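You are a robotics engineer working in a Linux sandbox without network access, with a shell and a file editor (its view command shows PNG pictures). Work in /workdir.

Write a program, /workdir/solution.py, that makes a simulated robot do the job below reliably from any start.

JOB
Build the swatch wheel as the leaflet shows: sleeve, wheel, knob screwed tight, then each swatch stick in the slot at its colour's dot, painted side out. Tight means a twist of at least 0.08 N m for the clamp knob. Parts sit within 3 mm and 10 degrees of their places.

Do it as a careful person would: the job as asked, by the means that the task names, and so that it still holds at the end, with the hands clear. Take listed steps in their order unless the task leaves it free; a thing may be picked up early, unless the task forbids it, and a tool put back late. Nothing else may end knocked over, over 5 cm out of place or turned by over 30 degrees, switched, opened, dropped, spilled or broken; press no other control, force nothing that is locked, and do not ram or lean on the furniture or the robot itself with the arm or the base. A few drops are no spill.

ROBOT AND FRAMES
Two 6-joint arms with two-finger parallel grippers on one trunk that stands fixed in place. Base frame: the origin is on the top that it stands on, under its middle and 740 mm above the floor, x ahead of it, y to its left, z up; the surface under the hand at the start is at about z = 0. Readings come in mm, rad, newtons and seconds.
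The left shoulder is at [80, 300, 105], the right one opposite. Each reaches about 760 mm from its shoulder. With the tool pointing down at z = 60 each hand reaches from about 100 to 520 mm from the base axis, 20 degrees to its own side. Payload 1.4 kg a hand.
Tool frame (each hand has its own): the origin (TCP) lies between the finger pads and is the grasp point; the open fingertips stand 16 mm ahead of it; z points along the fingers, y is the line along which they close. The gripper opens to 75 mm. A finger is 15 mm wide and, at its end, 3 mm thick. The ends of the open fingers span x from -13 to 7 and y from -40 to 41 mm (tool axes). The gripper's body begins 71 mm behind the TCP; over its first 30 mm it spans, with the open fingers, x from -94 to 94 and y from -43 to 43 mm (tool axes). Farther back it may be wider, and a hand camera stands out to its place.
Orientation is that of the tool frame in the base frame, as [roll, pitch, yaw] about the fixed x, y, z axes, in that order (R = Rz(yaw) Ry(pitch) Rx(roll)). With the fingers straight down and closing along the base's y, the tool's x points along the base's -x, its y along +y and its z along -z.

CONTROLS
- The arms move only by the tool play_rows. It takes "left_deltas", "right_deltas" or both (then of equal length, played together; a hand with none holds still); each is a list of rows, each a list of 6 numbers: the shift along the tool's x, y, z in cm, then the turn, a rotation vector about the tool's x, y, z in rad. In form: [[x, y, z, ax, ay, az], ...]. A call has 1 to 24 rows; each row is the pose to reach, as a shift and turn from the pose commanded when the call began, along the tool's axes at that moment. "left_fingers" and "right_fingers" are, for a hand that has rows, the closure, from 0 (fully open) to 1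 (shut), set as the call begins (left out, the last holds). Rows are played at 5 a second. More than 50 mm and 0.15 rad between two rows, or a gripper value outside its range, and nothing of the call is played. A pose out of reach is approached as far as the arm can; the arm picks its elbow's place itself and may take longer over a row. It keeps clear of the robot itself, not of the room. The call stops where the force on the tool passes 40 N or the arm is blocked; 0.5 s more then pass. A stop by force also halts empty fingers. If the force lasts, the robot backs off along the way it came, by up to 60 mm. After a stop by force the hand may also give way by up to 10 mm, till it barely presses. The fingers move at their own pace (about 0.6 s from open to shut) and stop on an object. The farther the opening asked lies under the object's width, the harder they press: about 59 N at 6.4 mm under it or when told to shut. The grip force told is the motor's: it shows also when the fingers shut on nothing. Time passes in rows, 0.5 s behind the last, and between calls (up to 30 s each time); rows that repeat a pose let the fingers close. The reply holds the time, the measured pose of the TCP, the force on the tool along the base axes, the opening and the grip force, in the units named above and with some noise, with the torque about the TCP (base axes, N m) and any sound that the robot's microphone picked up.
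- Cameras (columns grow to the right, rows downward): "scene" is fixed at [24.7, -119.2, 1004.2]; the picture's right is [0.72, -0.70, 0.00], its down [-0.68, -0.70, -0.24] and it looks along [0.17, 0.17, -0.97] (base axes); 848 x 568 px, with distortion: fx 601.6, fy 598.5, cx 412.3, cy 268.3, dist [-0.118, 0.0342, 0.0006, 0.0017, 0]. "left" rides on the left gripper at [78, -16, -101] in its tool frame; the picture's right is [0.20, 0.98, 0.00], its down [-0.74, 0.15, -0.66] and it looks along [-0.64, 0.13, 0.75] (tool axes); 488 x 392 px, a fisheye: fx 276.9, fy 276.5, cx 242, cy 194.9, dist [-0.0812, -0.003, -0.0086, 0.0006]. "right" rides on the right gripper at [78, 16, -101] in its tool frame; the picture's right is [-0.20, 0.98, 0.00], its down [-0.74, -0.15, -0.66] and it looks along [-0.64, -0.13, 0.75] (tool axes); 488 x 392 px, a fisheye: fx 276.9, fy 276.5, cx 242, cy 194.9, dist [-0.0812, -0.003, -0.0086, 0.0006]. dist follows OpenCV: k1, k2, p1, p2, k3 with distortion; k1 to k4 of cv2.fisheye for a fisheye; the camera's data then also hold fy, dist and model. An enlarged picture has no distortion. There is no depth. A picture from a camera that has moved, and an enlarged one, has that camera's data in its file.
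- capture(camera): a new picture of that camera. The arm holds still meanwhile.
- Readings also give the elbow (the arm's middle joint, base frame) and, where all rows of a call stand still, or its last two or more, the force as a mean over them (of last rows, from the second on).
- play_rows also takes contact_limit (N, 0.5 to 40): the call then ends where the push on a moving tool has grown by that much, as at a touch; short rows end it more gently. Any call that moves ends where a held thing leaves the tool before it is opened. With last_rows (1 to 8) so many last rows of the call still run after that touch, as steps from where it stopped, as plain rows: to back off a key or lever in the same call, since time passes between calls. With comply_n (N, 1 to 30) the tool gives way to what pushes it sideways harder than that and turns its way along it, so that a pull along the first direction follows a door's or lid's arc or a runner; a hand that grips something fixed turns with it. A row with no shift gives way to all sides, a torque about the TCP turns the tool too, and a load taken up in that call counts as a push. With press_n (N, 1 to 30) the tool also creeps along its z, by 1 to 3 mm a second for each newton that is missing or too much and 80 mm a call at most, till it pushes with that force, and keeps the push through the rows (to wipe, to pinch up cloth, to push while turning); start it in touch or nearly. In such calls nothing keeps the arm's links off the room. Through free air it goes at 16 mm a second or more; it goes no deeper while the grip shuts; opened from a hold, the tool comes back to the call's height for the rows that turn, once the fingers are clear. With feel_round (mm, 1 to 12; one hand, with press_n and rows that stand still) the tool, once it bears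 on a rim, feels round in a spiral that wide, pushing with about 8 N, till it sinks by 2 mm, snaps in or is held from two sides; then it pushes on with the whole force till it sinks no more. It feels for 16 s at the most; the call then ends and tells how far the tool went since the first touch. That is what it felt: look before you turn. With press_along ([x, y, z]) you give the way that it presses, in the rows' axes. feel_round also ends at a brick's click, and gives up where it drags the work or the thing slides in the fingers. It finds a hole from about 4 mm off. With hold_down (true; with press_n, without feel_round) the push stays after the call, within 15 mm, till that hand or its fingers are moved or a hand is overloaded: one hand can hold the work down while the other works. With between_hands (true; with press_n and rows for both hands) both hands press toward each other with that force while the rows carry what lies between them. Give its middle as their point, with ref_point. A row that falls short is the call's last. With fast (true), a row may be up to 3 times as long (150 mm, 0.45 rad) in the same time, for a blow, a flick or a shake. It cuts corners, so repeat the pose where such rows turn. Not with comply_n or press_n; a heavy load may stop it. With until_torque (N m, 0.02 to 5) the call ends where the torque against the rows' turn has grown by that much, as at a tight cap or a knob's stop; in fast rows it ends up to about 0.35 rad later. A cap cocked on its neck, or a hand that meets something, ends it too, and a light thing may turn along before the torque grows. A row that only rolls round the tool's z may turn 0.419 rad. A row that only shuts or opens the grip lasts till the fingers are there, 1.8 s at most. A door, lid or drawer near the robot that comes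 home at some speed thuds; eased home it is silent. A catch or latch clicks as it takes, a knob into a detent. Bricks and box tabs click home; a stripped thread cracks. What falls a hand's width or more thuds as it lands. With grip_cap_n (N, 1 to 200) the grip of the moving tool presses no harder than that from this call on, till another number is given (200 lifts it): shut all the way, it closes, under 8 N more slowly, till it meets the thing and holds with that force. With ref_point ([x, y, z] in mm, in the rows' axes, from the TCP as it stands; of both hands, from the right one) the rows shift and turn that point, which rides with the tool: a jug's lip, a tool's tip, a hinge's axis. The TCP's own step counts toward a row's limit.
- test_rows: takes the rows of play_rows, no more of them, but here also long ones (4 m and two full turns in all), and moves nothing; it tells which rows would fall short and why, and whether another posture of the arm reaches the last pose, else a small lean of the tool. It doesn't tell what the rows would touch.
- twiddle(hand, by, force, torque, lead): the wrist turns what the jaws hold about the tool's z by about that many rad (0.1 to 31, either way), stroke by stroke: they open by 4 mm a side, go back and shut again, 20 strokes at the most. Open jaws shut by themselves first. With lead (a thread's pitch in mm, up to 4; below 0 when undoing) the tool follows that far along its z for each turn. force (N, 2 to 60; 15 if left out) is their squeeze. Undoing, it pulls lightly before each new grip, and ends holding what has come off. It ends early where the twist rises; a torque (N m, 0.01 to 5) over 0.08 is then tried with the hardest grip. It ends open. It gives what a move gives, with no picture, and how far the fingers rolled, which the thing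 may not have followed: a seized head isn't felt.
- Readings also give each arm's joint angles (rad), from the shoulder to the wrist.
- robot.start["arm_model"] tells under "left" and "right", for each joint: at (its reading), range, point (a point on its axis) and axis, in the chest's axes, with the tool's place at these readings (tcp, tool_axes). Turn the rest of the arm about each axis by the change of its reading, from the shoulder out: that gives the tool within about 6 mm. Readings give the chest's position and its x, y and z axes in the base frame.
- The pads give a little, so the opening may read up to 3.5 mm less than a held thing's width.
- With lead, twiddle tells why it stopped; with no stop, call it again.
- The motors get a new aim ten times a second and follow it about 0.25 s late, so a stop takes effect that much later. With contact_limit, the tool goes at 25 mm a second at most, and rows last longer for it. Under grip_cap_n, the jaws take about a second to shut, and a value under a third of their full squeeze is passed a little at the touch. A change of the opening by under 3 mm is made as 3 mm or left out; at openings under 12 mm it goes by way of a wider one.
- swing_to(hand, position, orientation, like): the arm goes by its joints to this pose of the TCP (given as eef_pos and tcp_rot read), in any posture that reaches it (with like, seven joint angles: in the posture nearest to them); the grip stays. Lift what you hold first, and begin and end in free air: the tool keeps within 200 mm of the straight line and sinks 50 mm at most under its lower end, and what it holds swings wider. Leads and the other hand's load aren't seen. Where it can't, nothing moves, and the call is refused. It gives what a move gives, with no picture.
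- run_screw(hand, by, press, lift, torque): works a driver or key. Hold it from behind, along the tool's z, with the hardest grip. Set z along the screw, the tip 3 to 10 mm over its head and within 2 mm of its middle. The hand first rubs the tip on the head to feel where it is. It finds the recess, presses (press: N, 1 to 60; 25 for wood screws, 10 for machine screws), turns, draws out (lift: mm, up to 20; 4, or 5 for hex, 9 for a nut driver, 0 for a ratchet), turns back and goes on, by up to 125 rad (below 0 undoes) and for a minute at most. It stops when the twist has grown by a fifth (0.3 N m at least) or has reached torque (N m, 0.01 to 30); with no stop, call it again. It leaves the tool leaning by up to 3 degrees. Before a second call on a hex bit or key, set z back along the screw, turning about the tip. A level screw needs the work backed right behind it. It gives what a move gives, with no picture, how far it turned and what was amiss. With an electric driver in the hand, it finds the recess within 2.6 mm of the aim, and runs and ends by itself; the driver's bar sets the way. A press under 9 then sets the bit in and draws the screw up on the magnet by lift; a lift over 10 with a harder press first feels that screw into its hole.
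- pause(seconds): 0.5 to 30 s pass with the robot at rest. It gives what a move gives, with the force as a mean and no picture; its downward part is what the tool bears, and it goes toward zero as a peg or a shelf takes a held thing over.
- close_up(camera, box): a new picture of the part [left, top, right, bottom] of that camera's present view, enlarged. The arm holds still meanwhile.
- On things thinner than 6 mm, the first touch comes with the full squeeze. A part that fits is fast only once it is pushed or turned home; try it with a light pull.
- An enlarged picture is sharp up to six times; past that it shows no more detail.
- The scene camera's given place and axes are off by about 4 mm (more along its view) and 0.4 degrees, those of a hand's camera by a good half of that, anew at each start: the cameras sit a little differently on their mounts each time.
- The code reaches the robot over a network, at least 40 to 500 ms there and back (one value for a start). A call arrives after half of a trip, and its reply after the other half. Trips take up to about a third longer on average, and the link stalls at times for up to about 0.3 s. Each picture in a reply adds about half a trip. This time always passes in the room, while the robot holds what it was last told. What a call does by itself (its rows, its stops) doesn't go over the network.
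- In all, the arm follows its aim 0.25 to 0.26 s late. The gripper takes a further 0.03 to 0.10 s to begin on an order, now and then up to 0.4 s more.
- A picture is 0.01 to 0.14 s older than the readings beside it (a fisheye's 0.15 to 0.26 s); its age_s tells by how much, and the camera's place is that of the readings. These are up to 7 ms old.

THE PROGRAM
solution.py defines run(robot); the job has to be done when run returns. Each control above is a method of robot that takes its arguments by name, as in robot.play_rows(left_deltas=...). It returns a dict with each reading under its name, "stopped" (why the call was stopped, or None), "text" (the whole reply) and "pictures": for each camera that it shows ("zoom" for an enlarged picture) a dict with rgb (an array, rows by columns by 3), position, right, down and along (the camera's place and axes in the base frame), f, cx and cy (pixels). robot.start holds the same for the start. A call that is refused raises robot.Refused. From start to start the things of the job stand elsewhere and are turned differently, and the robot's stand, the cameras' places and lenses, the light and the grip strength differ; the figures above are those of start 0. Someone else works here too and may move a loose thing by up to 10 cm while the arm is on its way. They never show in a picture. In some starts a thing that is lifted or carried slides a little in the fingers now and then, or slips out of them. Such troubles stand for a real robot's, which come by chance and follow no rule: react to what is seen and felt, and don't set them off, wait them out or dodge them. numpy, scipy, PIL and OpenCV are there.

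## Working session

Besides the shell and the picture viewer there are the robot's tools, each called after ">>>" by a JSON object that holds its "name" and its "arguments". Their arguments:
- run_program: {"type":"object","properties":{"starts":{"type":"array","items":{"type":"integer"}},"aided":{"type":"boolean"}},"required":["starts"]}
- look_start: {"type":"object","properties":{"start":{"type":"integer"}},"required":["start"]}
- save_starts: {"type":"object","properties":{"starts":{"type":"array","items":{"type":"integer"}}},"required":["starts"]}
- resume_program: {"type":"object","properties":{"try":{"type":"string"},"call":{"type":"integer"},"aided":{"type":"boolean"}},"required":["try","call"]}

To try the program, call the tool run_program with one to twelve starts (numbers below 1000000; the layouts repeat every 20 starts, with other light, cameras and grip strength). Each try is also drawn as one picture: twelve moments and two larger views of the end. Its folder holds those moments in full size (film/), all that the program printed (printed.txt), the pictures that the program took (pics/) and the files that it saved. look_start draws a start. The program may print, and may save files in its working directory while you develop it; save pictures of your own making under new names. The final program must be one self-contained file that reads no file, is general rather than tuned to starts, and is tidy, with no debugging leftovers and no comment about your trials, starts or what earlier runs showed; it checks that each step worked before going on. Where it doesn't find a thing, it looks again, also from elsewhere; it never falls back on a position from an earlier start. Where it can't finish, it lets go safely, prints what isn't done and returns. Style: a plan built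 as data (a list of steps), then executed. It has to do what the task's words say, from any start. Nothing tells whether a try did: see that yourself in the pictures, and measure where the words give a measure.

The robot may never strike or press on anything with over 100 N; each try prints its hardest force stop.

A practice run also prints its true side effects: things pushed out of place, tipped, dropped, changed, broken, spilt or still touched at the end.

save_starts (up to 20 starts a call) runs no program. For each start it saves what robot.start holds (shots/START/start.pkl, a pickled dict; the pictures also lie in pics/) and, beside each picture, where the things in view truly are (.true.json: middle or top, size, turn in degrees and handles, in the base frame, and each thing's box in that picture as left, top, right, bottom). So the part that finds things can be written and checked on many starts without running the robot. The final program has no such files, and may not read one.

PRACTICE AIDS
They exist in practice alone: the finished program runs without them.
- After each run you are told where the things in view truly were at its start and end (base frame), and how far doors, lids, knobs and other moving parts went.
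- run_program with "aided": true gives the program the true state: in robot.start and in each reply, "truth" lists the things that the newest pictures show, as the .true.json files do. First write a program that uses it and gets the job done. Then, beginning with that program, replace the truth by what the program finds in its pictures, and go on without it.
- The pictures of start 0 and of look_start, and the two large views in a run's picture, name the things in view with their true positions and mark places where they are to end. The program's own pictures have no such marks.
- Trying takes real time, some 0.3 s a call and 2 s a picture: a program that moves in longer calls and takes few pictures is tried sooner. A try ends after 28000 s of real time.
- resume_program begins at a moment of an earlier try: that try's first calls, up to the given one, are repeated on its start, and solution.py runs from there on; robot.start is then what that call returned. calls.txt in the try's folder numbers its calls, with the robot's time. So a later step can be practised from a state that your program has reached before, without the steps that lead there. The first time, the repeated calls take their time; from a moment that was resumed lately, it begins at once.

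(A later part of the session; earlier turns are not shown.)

View /workdir/tmp/m.png

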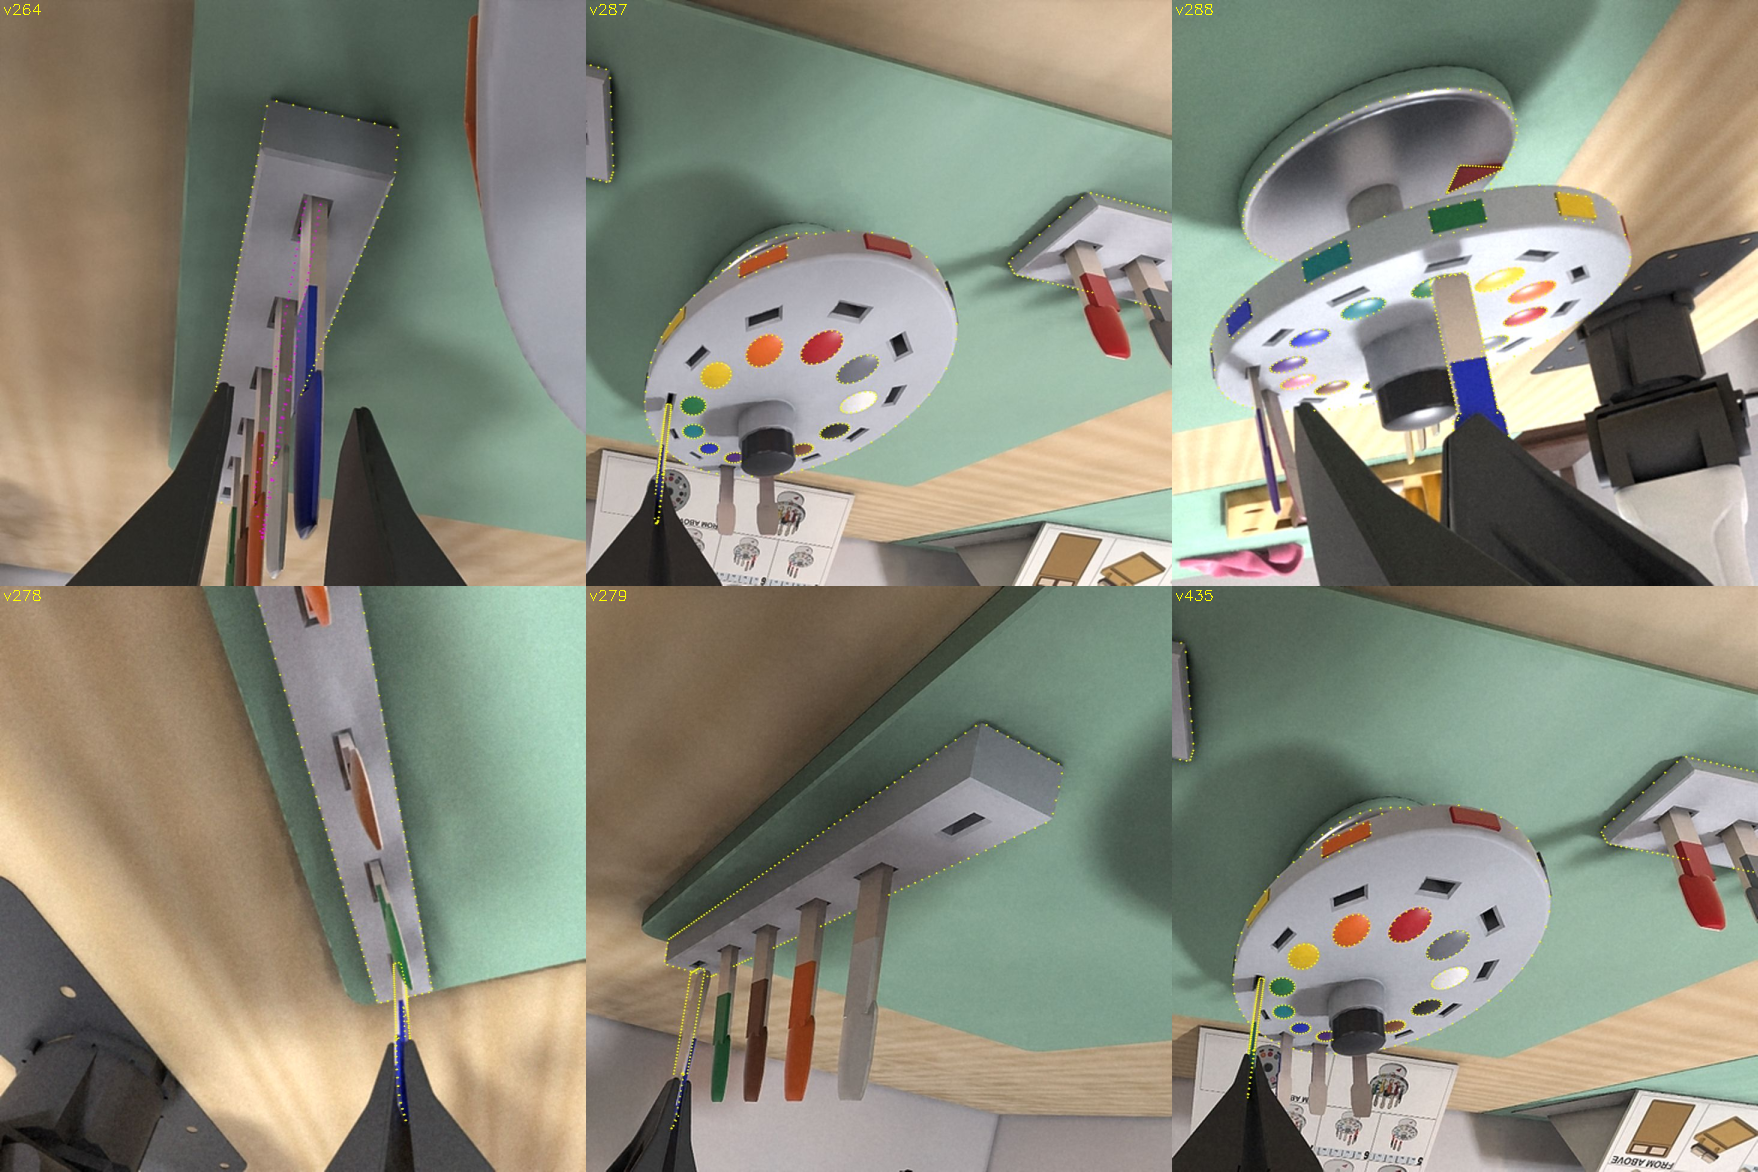

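```bash
cd /workdir && ls && wc -l src/*.py && cat build.sh && cat dev.py
```

```text
an1.py
an2.py
an3.py
an4.py
ba.py
baf.py
bak
build.sh
cal1.pkl
cal1.py
cal2.py
cal3.py
cal4.py
dev.py
ed.py
ex1.py
ex2.py
ex3.py
ex4.py
ex5.py
explore_base.py
feas.py
kin0.py
mkres.py
mock.py
mont.py
off.py
pics
pl1.py
rep1.py
res.py
runs
shots
solution.py
src
st1.py
start0
t1.py
t2.py
t3.py
tmp
tr.py
v0.py
view
vt.py
  115 src/a_geometry.py
  172 src/b_shapes.py
  171 src/c_belief.py
  233 src/d_vision.py
  196 src/e_arm.py
   71 src/f0_parts.py
  193 src/f1_bench.py
  171 src/f2_scout.py
  103 src/g0_planner.py
  320 src/h_job.py
   27 src/i_plan.py
 1772 total
#!/bin/bash
# build.sh [extra.py]: dev build;  build.sh final: clean build
cd /workdir
if [ "$1" = final ]; then cat src/*.py | cat -s > /dev/null; python3 - <<'PY'
import glob,re
s=''.join(open(f).read() for f in sorted(glob.glob('src/*.py')))
s=re.sub(r'\n{4,}','\n\n\n',s).rstrip()+'\n'
open('solution.py','w').write(s)
PY
else cat src/*.py $1 dev.py > solution.py; fi
python3 -c "import ast;ast.parse(open('solution.py').read())"; wc -l solution.py


# ======================================================================================= dev only
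import warnings as _w; _w.simplefilter('ignore', UserWarning)
import os as _os, pickle as _pickle, time as _time
np.set_printoptions(precision=2, suppress=True, linewidth=220)
_LOG = open('log.txt', 'w')
_S = dict(n=0, t0=_time.time(), clock=0, truth=None, pic=0, views=[], bench=None, snaps={})
def log(*a): print(f"{_S['n']:3d}", *[_v(x) if isinstance(x, np.ndarray) and x.ndim == 1 else x for x in a], file=_LOG, flush=True)
def _v(x): return '[' + ' '.join(f'{a:.1f}' for a in x) + ']'
def _brief(T): return _v(np.r_[T[:3, 3], np.degrees(Rotation.from_matrix(T[:3, :3]).as_euler('xyz'))])
def _short(n): return n.split()[0] if n.endswith('stick') else n.split()[-1]
def _truth(*names): return ' '.join(f"T{t['centre']}/{t['yaw']:.0f}/{t.get('tilt')}".replace('.0', '') for n in names for t in _S['truth'] or [] if _short(t['name']) == n)
def _track():
    last = _S.setdefault('last', {}); held = _S.setdefault('handled', set())
    now = {a.held.name for a in _S['bench'].arms.values() if a.held}; held |= now
    for t in _S['truth']:
        n = _short(t['name']); c = np.array(t['centre'])
        if n in last and n not in held and norm(c - last[n]) > 3.5: log('MOVED', n, last[n], c, t['yaw'], t.get('tilt'))
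        last[n] = c
        if n not in now: held.discard(n)
def _snapshot(b):
    nodes = b.belief.nodes
    ix = lambda n: None if n is None else nodes.index(n)
    return dict(cov=b.belief.covariance.astype(np.float64), nodes=[(ix(n.parent), n.local) for n in nodes],
                parts={k: (p.grip and tuple(p.grip), p.seat and (ix(p.seat.parent), *p.seat[1:])) for k, p in b.parts.items()},
                last={k: p.last_seat and (ix(p.last_seat.parent), *p.last_seat[1:]) for k, p in b.parts.items()}, leaflet=b.leaflet,
                ghosts=[None if t.known else t.last_points for t in b.things],
                arms={s: dict(angles=a.chain.angles, errors=a.chain.errors, cast=a.cast, width=a.width, held=ix(a.held),
                              sent=a.sent, opening=a.opening) for s, a in b.arms.items()})
def _restore(b, s):
    nodes = b.belief.nodes; b.belief.covariance = s['cov'].copy()
    for n, (p, l) in zip(nodes, s['nodes']): n.parent, n.local = (None if p is None else nodes[p]), l
    for k, (g, t) in s.get('parts', {}).items(): b.parts[k].grip, b.parts[k].seat = g and Grip(*g), t and Seat(nodes[t[0]], *t[1:])
    for k, p in b.parts.items():
        t = s.get('last', {}).get(k); p.last_seat = Seat(nodes[t[0]], *t[1:]) if t else p.seat
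    b.leaflet = s.get('leaflet', b.board.pose[0, 3] + 129 if b.board.known else np.inf)
    for t, g in zip(b.things, s.get('ghosts', [])):
        if g is not None: t.last_points = g
    for k, d in s['arms'].items():
        a = b.arms[k]; a.chain.angles, a.chain.errors, a.cast, a.width = d['angles'], d['errors'], d['cast'], d['width']
        a.held = None if d['held'] is None else nodes[d['held']]; a.sent, a.opening = d['sent'], d['opening']
def _off(arm):
    p = _S.get('placing')
    if p and p.arm is arm and arm.held is p.part and p.seat.parent.known:
        o = untwist(inv(p.seat.pose() @ p.spun) @ p.part.pose) / spread(1, 1)
        if norm(o[:2]) < 15: return ['off', o]
    return []
def _flush():
    for v in _S['views']:
        if getattr(v, 'im', None) is not None: cv2.imwrite(f'v{v.no:03d}.jpg', v.im, [1, 80])
    _S['views'] = []
def _wrap(cls, name):
    def deco(f):
        old = getattr(cls, name); setattr(cls, name, lambda *a, **k: f(old, *a, **k))
    return deco
@_wrap(Bench, '__init__')
def _(old, self, robot):
    old(self, robot); _S['bench'] = self
@_wrap(Arm, 'call')
def _(old, self, control, *aa, **k):
    _S['n'] += 1
    try: r = old(self, control, *aa, **k)
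    except Setback as e:
        log('REFUSED', e); raise
    if control == 'play_rows': _S.setdefault('moves', []).append((_S['n'], self.side, _S.get('mode'), self.held and self.held.name, aa[0], self.motors, self.angles, self.drag.state.copy()))
    _S['clock'] = r.get('clock', _S['clock'])
    if r.get('truth'): _S['truth'] = r['truth']; _track()
    if control in ('capture', 'close_up'):
        _S['snaps'][_S['n']] = (self.side, _snapshot(_S['bench']), {a: (cv2.imencode('.png', b)[1] if a == 'rgb' else b) for a, b in list(r['pictures'].values())[0].items()})
        _pickle.dump(_S['snaps'].pop(_S['n']), open(f"s{_S['n']:03d}.pkl", 'wb'))
        log(self.side[0], 'PIC', k.get('box', ''))
    else:
        t = r['text']; extra = [l for l in t.split('\n') if any(w in l.lower() for w in ('sound', 'short', 'left the', 'slid', 'slip', 'heard', 'micro'))]
        log(self.side[0], control[:5], len(k.get(self.side + '_deltas', [])), _brief(self.tool.pose), 'w', self.width, 'F', _v(r[self.side + '_contact_force']), *(['T', r[self.side + '_torque'], 'G', r[self.side + '_grasp_force']] if 'until_torque' in k or 'grip_cap_n' in k else []), *_off(self), r['stopped'] or '', *[e[:60] for e in extra])
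        if control not in ('play_rows', 'swing_to'): log(' | '.join(l for l in t.split('\n') if not l.startswith(('left_', 'right_', 'chest'))))
    return r
@_wrap(View, '__init__')
def _(old, self, *a):
    old(self, *a); _flush(); self.no = _S['n']; _S['views'].append(self)
    self.im = cv2.resize(self.rgb.clip(0, 255).astype(np.uint8)[:, :, ::-1], None, fx=2, fy=2, interpolation=cv2.INTER_CUBIC)
@_wrap(View, 'fit')
def _(old, self, body, guess, prior, *a):
    r = old(self, body, guess, prior, *a); self.last = (guess, prior, *r); return r
@_wrap(View, 'observe')
def _(old, self, body, *a, **k):
    ok = old(self, body, *a, **k); guess, prior, step, post, share = self.last
    T = guess @ twist(step); E = self.visible(body, T)
    if len(E) >= 12 or body.name not in ('rack', 'board', 'foot', 'wheel'):
        log('  ', 'ok' if ok else 'FAIL', body.name, f'n{len(E)} s{share:.2f} x{step @ inv(prior) @ step:.0f}', _v(step / spread(1, 1)))
    for u in self.pixels(apply(T, E[:, 0])):
        cv2.circle(self.im, tuple(np.round(((u + .5) * 2 - .5) * 8).astype(int)), 8, (0, 255, 255) if ok else (255, 0, 255), -1, cv2.LINE_AA, 3)
    return ok
@_wrap(View, 'search')
def _(old, self, body, places, c):
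    t = _time.time(); p, s = old(self, body, places, c)
    log('      search', body.name, len(places), f'score {s:.2f}', None if p is None else _brief(p), f'{_time.time()-t:.1f}s'); return p, s
@_wrap(Planner, 'choose_grip')
def _(old, self, part, goal):
    t = _time.time(); r = old(self, part, goal); T = part.pose @ r[1] @ r[2].pose
    log('PLAN grip', part.name, r[0].side, 'open', r[2].opening, 'q', np.degrees(r[0].aim(T)).round(), 'tilt', round(180 - np.degrees(tilt_of(T))), f'{_time.time()-t:.1f}s'); return r
@_wrap(Planner, 'choose_seat')
def _(old, self, arm, part, goal):
    t = _time.time(); r = old(self, arm, part, goal)
    if not r: log('PLAN seat NONE'); return r
    T = r[0].pose() @ r[1] @ inv(part.local); _S['placing'] = Placing(arm, part, *r)
    log('PLAN seat', r[0].parent.name, 'goal' if r[0] is goal else 'SPARE', _brief(r[0].pose()), 'q', np.degrees(arm.aim(T)).round(), f'{_time.time()-t:.1f}s'); return r
@_wrap(Setback, '__init__')
def _(old, self, *a):
    old(self, *a); log('SETBACK', str(self)[:110])
@_wrap(Job, 'attempt')
def _(old, self, action, *subject):
    if action.__name__ == 'fit' and self.bench.parts[subject[0]].seat is self.goals[subject[0]]: return old(self, action, *subject)
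    log('=====', action.__name__, *subject)
    def traced(*a):
        try: return action(*a)
        except ValueError:
            import traceback; log('CRASH', traceback.format_exc()); raise
    traced.__name__ = action.__name__
    r = old(self, traced, *subject)
    if not r: log('GIVEUP')
    return r
@_wrap(Job, 'insert')
def _(old, self, placing, hands, aside):
    r = old(self, placing, hands, aside)
    if not r: log('BLOCKED', placing.part.name, len(hands))
    return r
@_wrap(Job, 'put')
def _(old, self, arm, goal):
    part = arm.held; old(self, arm, goal)
    log('released' if part.known else 'UNSEEN', part.name, *([untwist(inv(part.seat.pose()) @ part.pose) / spread(1, 1)] if part.known else []), 'wheelspin', round(untwist(self.bench.wheel.local)[5] / DEG, 1), _truth(part.name, 'wheel', 'knob'))
@_wrap(Job, 'wind')
def _(old, self, arm, *a):
    r = old(self, arm, *a); b = self.bench; log('STROKED', r, round(b.parts['knob'].local[2, 3] - b.wheel.local[2, 3] - HUB_TOP, 1), _truth('knob', 'wheel', 'foot')); return r
@_wrap(Job, 'centre_wheel')
def _(old, self, p):
    a = untwist(self.bench.wheel.local)[5] / DEG
    if abs(a) > 1.5: log('CENTRE', round(a, 1))
    old(self, p)
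@_wrap(Job, 'watch')
def _(old, self, p):
    r = old(self, p)
    if len(r) < 2: log('NOWATCHER')
    return r
@_wrap(Scout, 'unseen')
def _(old, self, parts):
    r = old(self, parts); log('INSPECTED, unseen:', [p.name for p in r]); return r
_lsa0 = linear_sum_assignment
def linear_sum_assignment(m):
    i, j = _lsa0(m); log('MISFIT', np.sqrt(m[i, j]), j.tolist()); return i, j
@_wrap(Arm, 'steer')
def _(old, self, path, free, **k):
    _S['mode'] = 'free' if free else 'touch'
    try: old(self, path, free, **k)
    finally: _S['mode'] = None
if 'run' in globals():
    _run = run
    def run(robot):
        _pickle.dump({k: v for k, v in robot.start.items()}, open('start.pkl', 'wb'))
        try: _run(robot)
        except Exception:
            import traceback; log(traceback.format_exc()); print('CRASH', traceback.format_exc().strip().split('\n')[-1][:200])
        finally:
            _flush(); b = _S['bench']; log('clock', _S['clock'], 'real', round(_time.time() - _S['t0']), 'cpu', round(_time.process_time()))
            for s, a in b.arms.items(): log(s, 'errors', np.degrees(a.chain.errors), 'mount', untwist(inv(a.mount) @ a.camera.local) / spread(1, 1), 'base', untwist(inv(a.chain.root) @ a.chain.parent.local) / spread(1, 1))
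            log('TRUTH', *[f"{_short(t['name'])}:{t['centre']}/{t['yaw']:.0f}/{t.get('tilt')}".replace('.0', '').replace(' ', '') for t in _S['truth'] or []])
            for t in b.things: log(t.name, _brief(t.pose) if t.known and (t.parent is None or t.parent.local is not None) else None)
            _pickle.dump(_snapshot(b), open('end.pkl', 'wb')); _pickle.dump(_S.get('moves'), open('moves.pkl', 'wb'))
```

```bash
cd /workdir && cat src/h_job.py src/i_plan.py
```

```text
# --------------------------------------------------------------------------------------------- job

HOVER = 32.0  # how far above its goal a hand stops to look
AIMS = shift(*np.transpose([(0, 0), (0, 0), (0.9, 0), (-0.9, 0), (0, 1), (0, -1)]))  # tried in turn at a mouth
SEATING_TWIST = 0.15  # N m; a stroke on the knob ends here
PROOF_TWIST = 0.22  # N m as read: the 0.08 that are asked, the wrist's friction and a margin
TRIES = 8  # for each step of the plan


class Placing(namedtuple("Placing", "arm part seat spun")):
    """A part in a hand, on its way into a seat."""

    def tool(self, height, aside=np.eye(4)):
        return self.seat.pose(height) @ aside @ self.spun @ inv(self.part.local)

    def approach(self, aside):
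        """The pose over the seat from which a nod of the shoulder leads to its mouth."""
        arm, seat = self.arm, self.seat
        return arm.tools(arm.nodded(arm.aim(self.tool(seat.mouth, aside)), seat.mouth - seat.depth - 4))

    @property
    def height(self):
        return seen_from(self.seat.pose(), self.part.pose[:3, 3])[2]


class Job:
    """The steps of the plan, and the handling of the parts that they are made of."""

    def __init__(self, robot):
        self.bench = bench = Bench(robot)
        self.scout, self.planner = Scout(bench), Planner(bench)
        stack = {"sleeve": (FOOT_TOP, POST_SHOULDER), "wheel": (FOOT_TOP + SLEEVE_HEIGHT, POST_SHOULDER),
                 "knob": (THREAD_START, POST_TOP - 2)}
        self.goals = {name: Seat(bench.foot, shift(0, 0, z), POST_TOP - z, mouth - z)
                      for name, (z, mouth) in stack.items()}
        self.goals.update(zip(PAINTS, bench.wheel_seats))
        self.tight = False
        for stick, seat in zip(bench.sticks, bench.rack_seats):
            stick.rest(seat)  # in any order, until their colours are read

    # ----------------------------------------------------------------------------------- handling

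    def see(self, hands, part, seat=None):
        """Takes enlarged pictures of a part and its seat. Gives the bodies found, and those missed."""
        bench, shown, missed = self.bench, set(), set()
        bodies = [part, seat.parent] if seat and seat.depth else [part]
        for hand in hands:
            view = bench.look(hand, np.vstack([body.points for body in bodies]), part)
            if not view.observe(part) and bench.holder(part):
                view.observe_moved(part, (part, spread((5, 0.5, 5), (1, 10, 3)), inv(part.local)))
            shown, missed = shown | view.shown, missed | view.missed
        base = {body for body in bench.things if body in bodies[1:] or body is bench.wheel and body.parent in bodies}
        if (base - {part}) & missed and not base & shown:
            bench.lose(bench.board, bench.foot)
            raise Setback(f"the {seat.parent.name} is not where it was")
        return shown, missed - shown

    def let_go(self, arm, seat=None, spun=np.eye(4)):
        """Opens the fingers. The part is then in this seat, or else has to be looked for."""
        part, arm.held = arm.held, None
        if seat:
            part.rest(seat, spun)
        else:
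            self.bench.lose(part)
        arm.set_fingers(part.grip.opening)
        arm.drag.fade(0)

    def rise(self, arm, height):
        """Lifts a hand, and its part so far clear of the seat. A part that sticks must not lift the board."""
        start, part = arm.tool.pose, arm.held
        sunk = part.sunk if part else 0.0
        if sunk > 4:
            arm.glide(shift(0, 0, 14) @ start, 4, free=False)
            if arm.tool.pose[2, 3] < start[2, 3] + 7:
                self.let_go(arm)
                raise Setback(f"the {part.name} sticks")
        arm.glide(shift(0, 0, sunk + height) @ start, 7, free=not sunk)

    def pick(self, part, goal):
        bench, seat = self.bench, part.seat if part.sunk else None
        arm, spun, grip = self.planner.choose_grip(part, goal)

        def target():
            """A part that leans in its slot is gripped square to the slot, or it would jam there."""
            tool = part.pose @ spun @ grip.pose
            square = seat.pose() @ spun @ grip.pose if seat else tool
            return square @ shift(*seen_from(square, tool[:3, 3]) * (1, 0, 1))

        bench.park(bench.other(arm))
        bench.travel(arm, shift(0, 0, HOVER) @ target(), grip.opening)
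        for tolerance in (1.0, 0.7):
            if not seat:
                part.doubt(spread((2, 2, 0), (0, 0, 3)), part.level(part.pose))
            if part in self.see([arm], part, seat)[1] and not seat:
                bench.lose(part)
                raise Setback(f"the {part.name} is not where it was")
            arm.settle(target(), np.zeros(3), tolerance, 3)
        offset = untwist(inv(arm.tool.pose) @ part.pose @ spun @ grip.pose) * (1, 0, 1, 0, 1, 0)
        arm.held, part.grip, part.seat = part, grip, None
        part.attach(arm.tool, twist(offset) @ inv(spun @ grip.pose), spread((1, 0.4, 1), (1.5, 2, 2)), spun @ grip.pose)
        arm.set_fingers(0, grip_cap_n=200)
        if not max(1, grip.width - 5) < arm.width < grip.width + 5:
            self.let_go(arm)
            raise Setback(f"the fingers have missed the {part.name}")
        arm.drag.fade(0)
        self.rise(arm, HOVER - 10)

    def watch(self, placing):
        """Brings the other hand's camera to see a seat from another side. Gives the hands that see it."""
        bench, (arm, _, seat, _) = self.bench, placing
        watcher, mouth = bench.other(arm), seat.pose(seat.depth)
        sight = unit(arm.camera.pose[:3, 3] - mouth[:3, 3])
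        try:
            tool = bench.viewpoint(
                watcher, apply(mouth, rod(7, 2, 14, 4)), lambda eye: 2 * (eye @ sight) ** 2 + 4 * (eye[:, 2] - 0.5) ** 2,
                (240, 290, 340, 390), arm.aim(placing.tool(np.linspace(0, seat.depth + 30, 3))))
            bench.travel(watcher, tool, watcher.FULL_WIDTH)
        except Setback:
            bench.park(watcher)
            return [arm]
        return [arm, watcher]

    def measure(self, placing, hands):
        """Sees how a part lies in the hand and to its seat."""
        arm, part, seat, _ = placing
        if arm.width < 1 or part not in self.see(hands, part, seat)[0]:
            raise Setback(f"the {part.name} does not show in the hand")
        if np.isinf(self.planner.effort(arm, part, seat, [part.grip._replace(pose=inv(part.local))]).min()):
            raise Setback(f"the {part.name} has slid in the fingers")

    def insert(self, placing, hands, aside):
        """Aims a part at its seat and lowers it. Tells whether it has gone in."""
        arm, part, seat, _ = placing
        if seat.depth:
            arm.settle(placing.approach(aside), part.local[:3, 3], 1.2, 2)
            self.measure(placing, hands)
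            arm.settle(placing.approach(aside), part.local[:3, 3], 0.3)
            drop = placing.height - seat.mouth + 11
            arm.steer(np.linspace(arm.angles, arm.nodded(arm.angles, drop), int(drop / 3) + 1)[1:], False)
        for height in np.linspace(seat.mouth - 11, -2, max(2, int(np.ceil(seat.mouth / 25)) + 1))[1:]:
            if seat.mouth > 20 and placing.height > height + 35:
                break
            arm.glide(placing.tool(height), 4, free=False)
        self.bench.jostle()
        return placing.height < max(seat.mouth - 7, 3)

    def centre_wheel(self, placing):
        """Eases the wheel back toward the middle of its play, by the stick that is held in it."""
        wheel = self.bench.wheel
        angle = np.clip(untwist(wheel.local)[5], -3 * DEG, 3 * DEG)
        if abs(angle) > 1.5 * DEG:
            placing.arm.glide(placing.tool(-1, shift(0, -1.3 * angle * SLOT_RADIUS)), 2, free=False)
            wheel.local = wheel.local @ spin(2, -0.7 * angle)
            self.bench.jostle(2)

    def put(self, arm, goal):
        """Takes the part in a hand to its goal, or to a seat from where another grip will."""
        bench, part = self.bench, arm.held
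        choice = self.planner.choose_seat(arm, part, goal)
        if not choice:
            return self.lay_down(arm)
        placing, seat = Placing(arm, part, *choice), choice[0]
        bench.park(bench.other(arm))
        bench.travel(arm, placing.tool(seat.depth + 15))
        part.last_seat = seat
        part.doubt(spread((1.5, 0.1, 1.5), (0.2, 3, 0.5)), inv(part.local))
        hands = self.watch(placing) if seat.depth else [arm]
        self.measure(placing, hands)
        for aside in AIMS:
            if self.insert(placing, hands, aside):
                break
            self.rise(arm, 6)
            arm.tool.doubt(2 * arm.SLACK)
            part.doubt(spread((0.7, 0.1, 0.7), (0.2, 1.5, 0.5)), inv(part.local))
        else:
            raise Setback(f"the {part.name} does not go in")
        if seat is goal and seat.parent is bench.wheel:
            self.centre_wheel(placing)
        self.let_go(arm, *choice)
        self.rise(arm, HOVER + 5)
        if part not in self.see(hands, part, seat)[0]:
            bench.lose(part)

    def lay_down(self, arm):
        """Lowers a part onto a free spot of the board, as it lies in the hand, and lets go."""
        bench, part = self.bench, arm.held
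        bottom = np.r_[part.points.mean(0)[:2], min(body.points[:, 2].min() for body in arm.bodies) - 1]
        spots = bench.board.pose @ np.reshape(self.planner.free_spots(part, part.shape.radius), (-1, 4, 4))
        tools = shift(*(spots[:, :3, 3] - bottom).T) @ arm.tool.pose
        room = bench.clearance(arm, tools, bench.obstacles(arm, other_hand=False), part.grip.opening)
        ease = np.minimum(arm.chain.margin(arm.aim(tools)) / DEG, 4 * room)
        if ease.max(initial=0) < 2:
            raise Setback(f"there is no room to lay the {part.name} down")
        bench.park(bench.other(arm))
        bench.travel(arm, shift(0, 0, HOVER) @ tools[np.argmax(ease)])
        arm.glide(tools[np.argmax(ease)], 4, free=False)
        self.let_go(arm)
        self.rise(arm, HOVER + 25)

    def wind(self, arm, axis, tools):
        """Turns the knob in the fingers through one stroke. Tells whether it has borne the proof twist."""
        try:
            arm.steer(arm.aim(tools), False, until_torque=SEATING_TWIST)
        except Stop:
            for _ in range(30):
                step = arm.aim(axis @ spin(2, -1.3 * DEG) @ inv(axis) @ arm.tool.pose) - arm.aim(arm.tool.pose)
                if arm.chain.margin(arm.angles + step) < 2 * DEG:
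                    break
                arm.play(np.tile(arm.origin + step, (4, 1)), grip_cap_n=35)
                if arm.torque[2] > PROOF_TWIST:
                    return True
        return False

    def recover(self):
        """After a setback: opens fingers that hold nothing, and lifts the hands out of the work."""
        bench = self.bench
        for arm in bench.arms.values():
            arm.sent = None
            if arm.held and arm.width < 1:
                self.let_go(arm)
            elif not arm.held and not arm.opening:
                arm.set_fingers(arm.width + 25)
            with suppress(Setback):
                if arm.held and arm.held.sunk:
                    self.rise(arm, 15)
            if bench.clearance(arm, arm.tool.pose[None], bench.obstacles(arm))[0] < 20:
                self.rise(arm, HOVER + 5)
            arm.regain_command()

    # -------------------------------------------------------------------------------------- steps

    def survey(self):
        self.scout.survey()
        self.scout.read_racks()

    def fit(self, name):
        """Brings a part to its place, from wherever it is."""
        bench, part, goal = self.bench, self.bench.parts[name], self.goals[name]
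        for _ in range(10):
            if not (bench.board.known and bench.foot.known):
                self.scout.survey()
            elif bench.holder(part):
                self.put(bench.holder(part), goal)
            elif not part.known:
                self.scout.find(part)
            elif part.seat is not goal:
                self.pick(part, goal)
            else:
                return
        raise Setback(f"the {name} does not stay in its place")

    def tighten(self, name):
        """Screws the knob down, stroke by stroke, until it sits on the hub and bears the proof twist."""
        self.fit(name)
        bench, knob = self.bench, self.bench.parts[name]
        home = Seat(bench.foot, shift(0, 0, bench.wheel.local[2, 3] + HUB_TOP - 0.7), 0.0, 0.0)
        arm, grip, stroke = self.planner.choose_stroke(knob, home)
        knob.attach(bench.foot, shift(0, 0, knob.local[2, 3]), spread((0.4, 0.4, 1.5), 0.5))
        bench.park(bench.other(arm))
        bench.travel(arm, shift(0, 0, HOVER) @ home.pose() @ stroke[0] @ grip.pose, grip.opening)
        proved = False
        for _ in range(int(1.5 * 2 * np.pi * THREAD_TURNS / (7.5 * DEG * len(stroke)))):
            self.see([arm], knob, self.goals[name])
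            self.tight = proved and seen_from(home.pose(), knob.pose[:3, 3])[2] < 1.7
            if self.tight:
                return self.rise(arm, HOVER + 5)
            tools = home.pose() @ stroke @ grip.pose
            arm.settle(tools[0], np.zeros(3), 0.7, 2)
            arm.set_fingers(0, 9, grip_cap_n=20)
            if abs(arm.width - grip.width) > 4:
                bench.lose(knob)
                raise Setback("the fingers have missed the knob")
            proved = self.wind(arm, home.pose(), shift(0, 0, -2) @ tools[1:])
            arm.set_fingers(grip.opening)
            arm.regain_command()
            back = arm.aim(tools)
            arm.steer(back[np.abs(back[:, 5] - arm.angles[5]).argmin()::-1], True)
            knob.doubt(spread((0.1, 0.1, 0.7), 0.1))
            bench.jostle()
        raise Setback("the knob does not get tight")

    def inspect(self):
        """Looks whether every stick still stands in its slot. One that does not counts as lost."""
        bench = self.bench
        seated = [stick for stick in bench.sticks if stick.known and stick.seat is self.goals[stick.name]]
        for stick in seated:
            stick.rest(stick.seat)
        bench.lose(*self.scout.unseen(seated))

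    def empty_hands(self):
        for arm in self.bench.arms.values():
            if arm.held:
                if not self.bench.board.known:
                    self.scout.survey()
                self.lay_down(arm)

    def withdraw(self):
        self.empty_hands()
        for arm in self.bench.arms.values():
            self.bench.park(arm)

    def attempt(self, action, *subject):
        """Carries out a step, and begins it anew after each setback. Tells whether it has worked."""
        for self.bench.setbacks in range(TRIES):
            try:
                if self.bench.setbacks:
                    self.recover()
                action(self, *subject)
                return True
            except (Setback, ValueError) as setback:
                print(f"{' '.join([action.__name__, *subject])}: {setback}")
        with suppress(Setback):
            self.recover()
        return False

    def undone(self):
        loose = [name for name, part in self.bench.parts.items() if part.seat is not self.goals[name]]
        return [f"{name} not fitted" for name in loose] + ([] if self.tight else ["knob not tight"])


# -------------------------------------------------------------------------------------------- plan

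Step = namedtuple("Step", "action subject vital")  # nothing more is built once a vital step has failed
STICKS = ("pink", "purple", "blue", "teal", "grey", "white", "black", "brown", "green", "yellow", "orange", "red")

PLAN = [
    Step(Job.survey, (), True),
    Step(Job.fit, ("sleeve",), True),
    Step(Job.fit, ("wheel",), True),
    Step(Job.fit, ("knob",), True),
    Step(Job.tighten, ("knob",), True),
    *(Step(Job.fit, (colour,), False) for colour in STICKS),
    Step(Job.inspect, (), False),
    *(Step(Job.fit, (colour,), False) for colour in STICKS),  # those that the inspection has not found in place
]


def run(robot):
    job = Job(robot)
    for step in PLAN:
        if not job.attempt(step.action, *step.subject):
            if step.vital or not job.attempt(Job.empty_hands):
                break
    job.attempt(Job.withdraw)
    undone = job.undone()
    print(f"Not done: {', '.join(undone)}." if undone else "The swatch wheel is built.")
```

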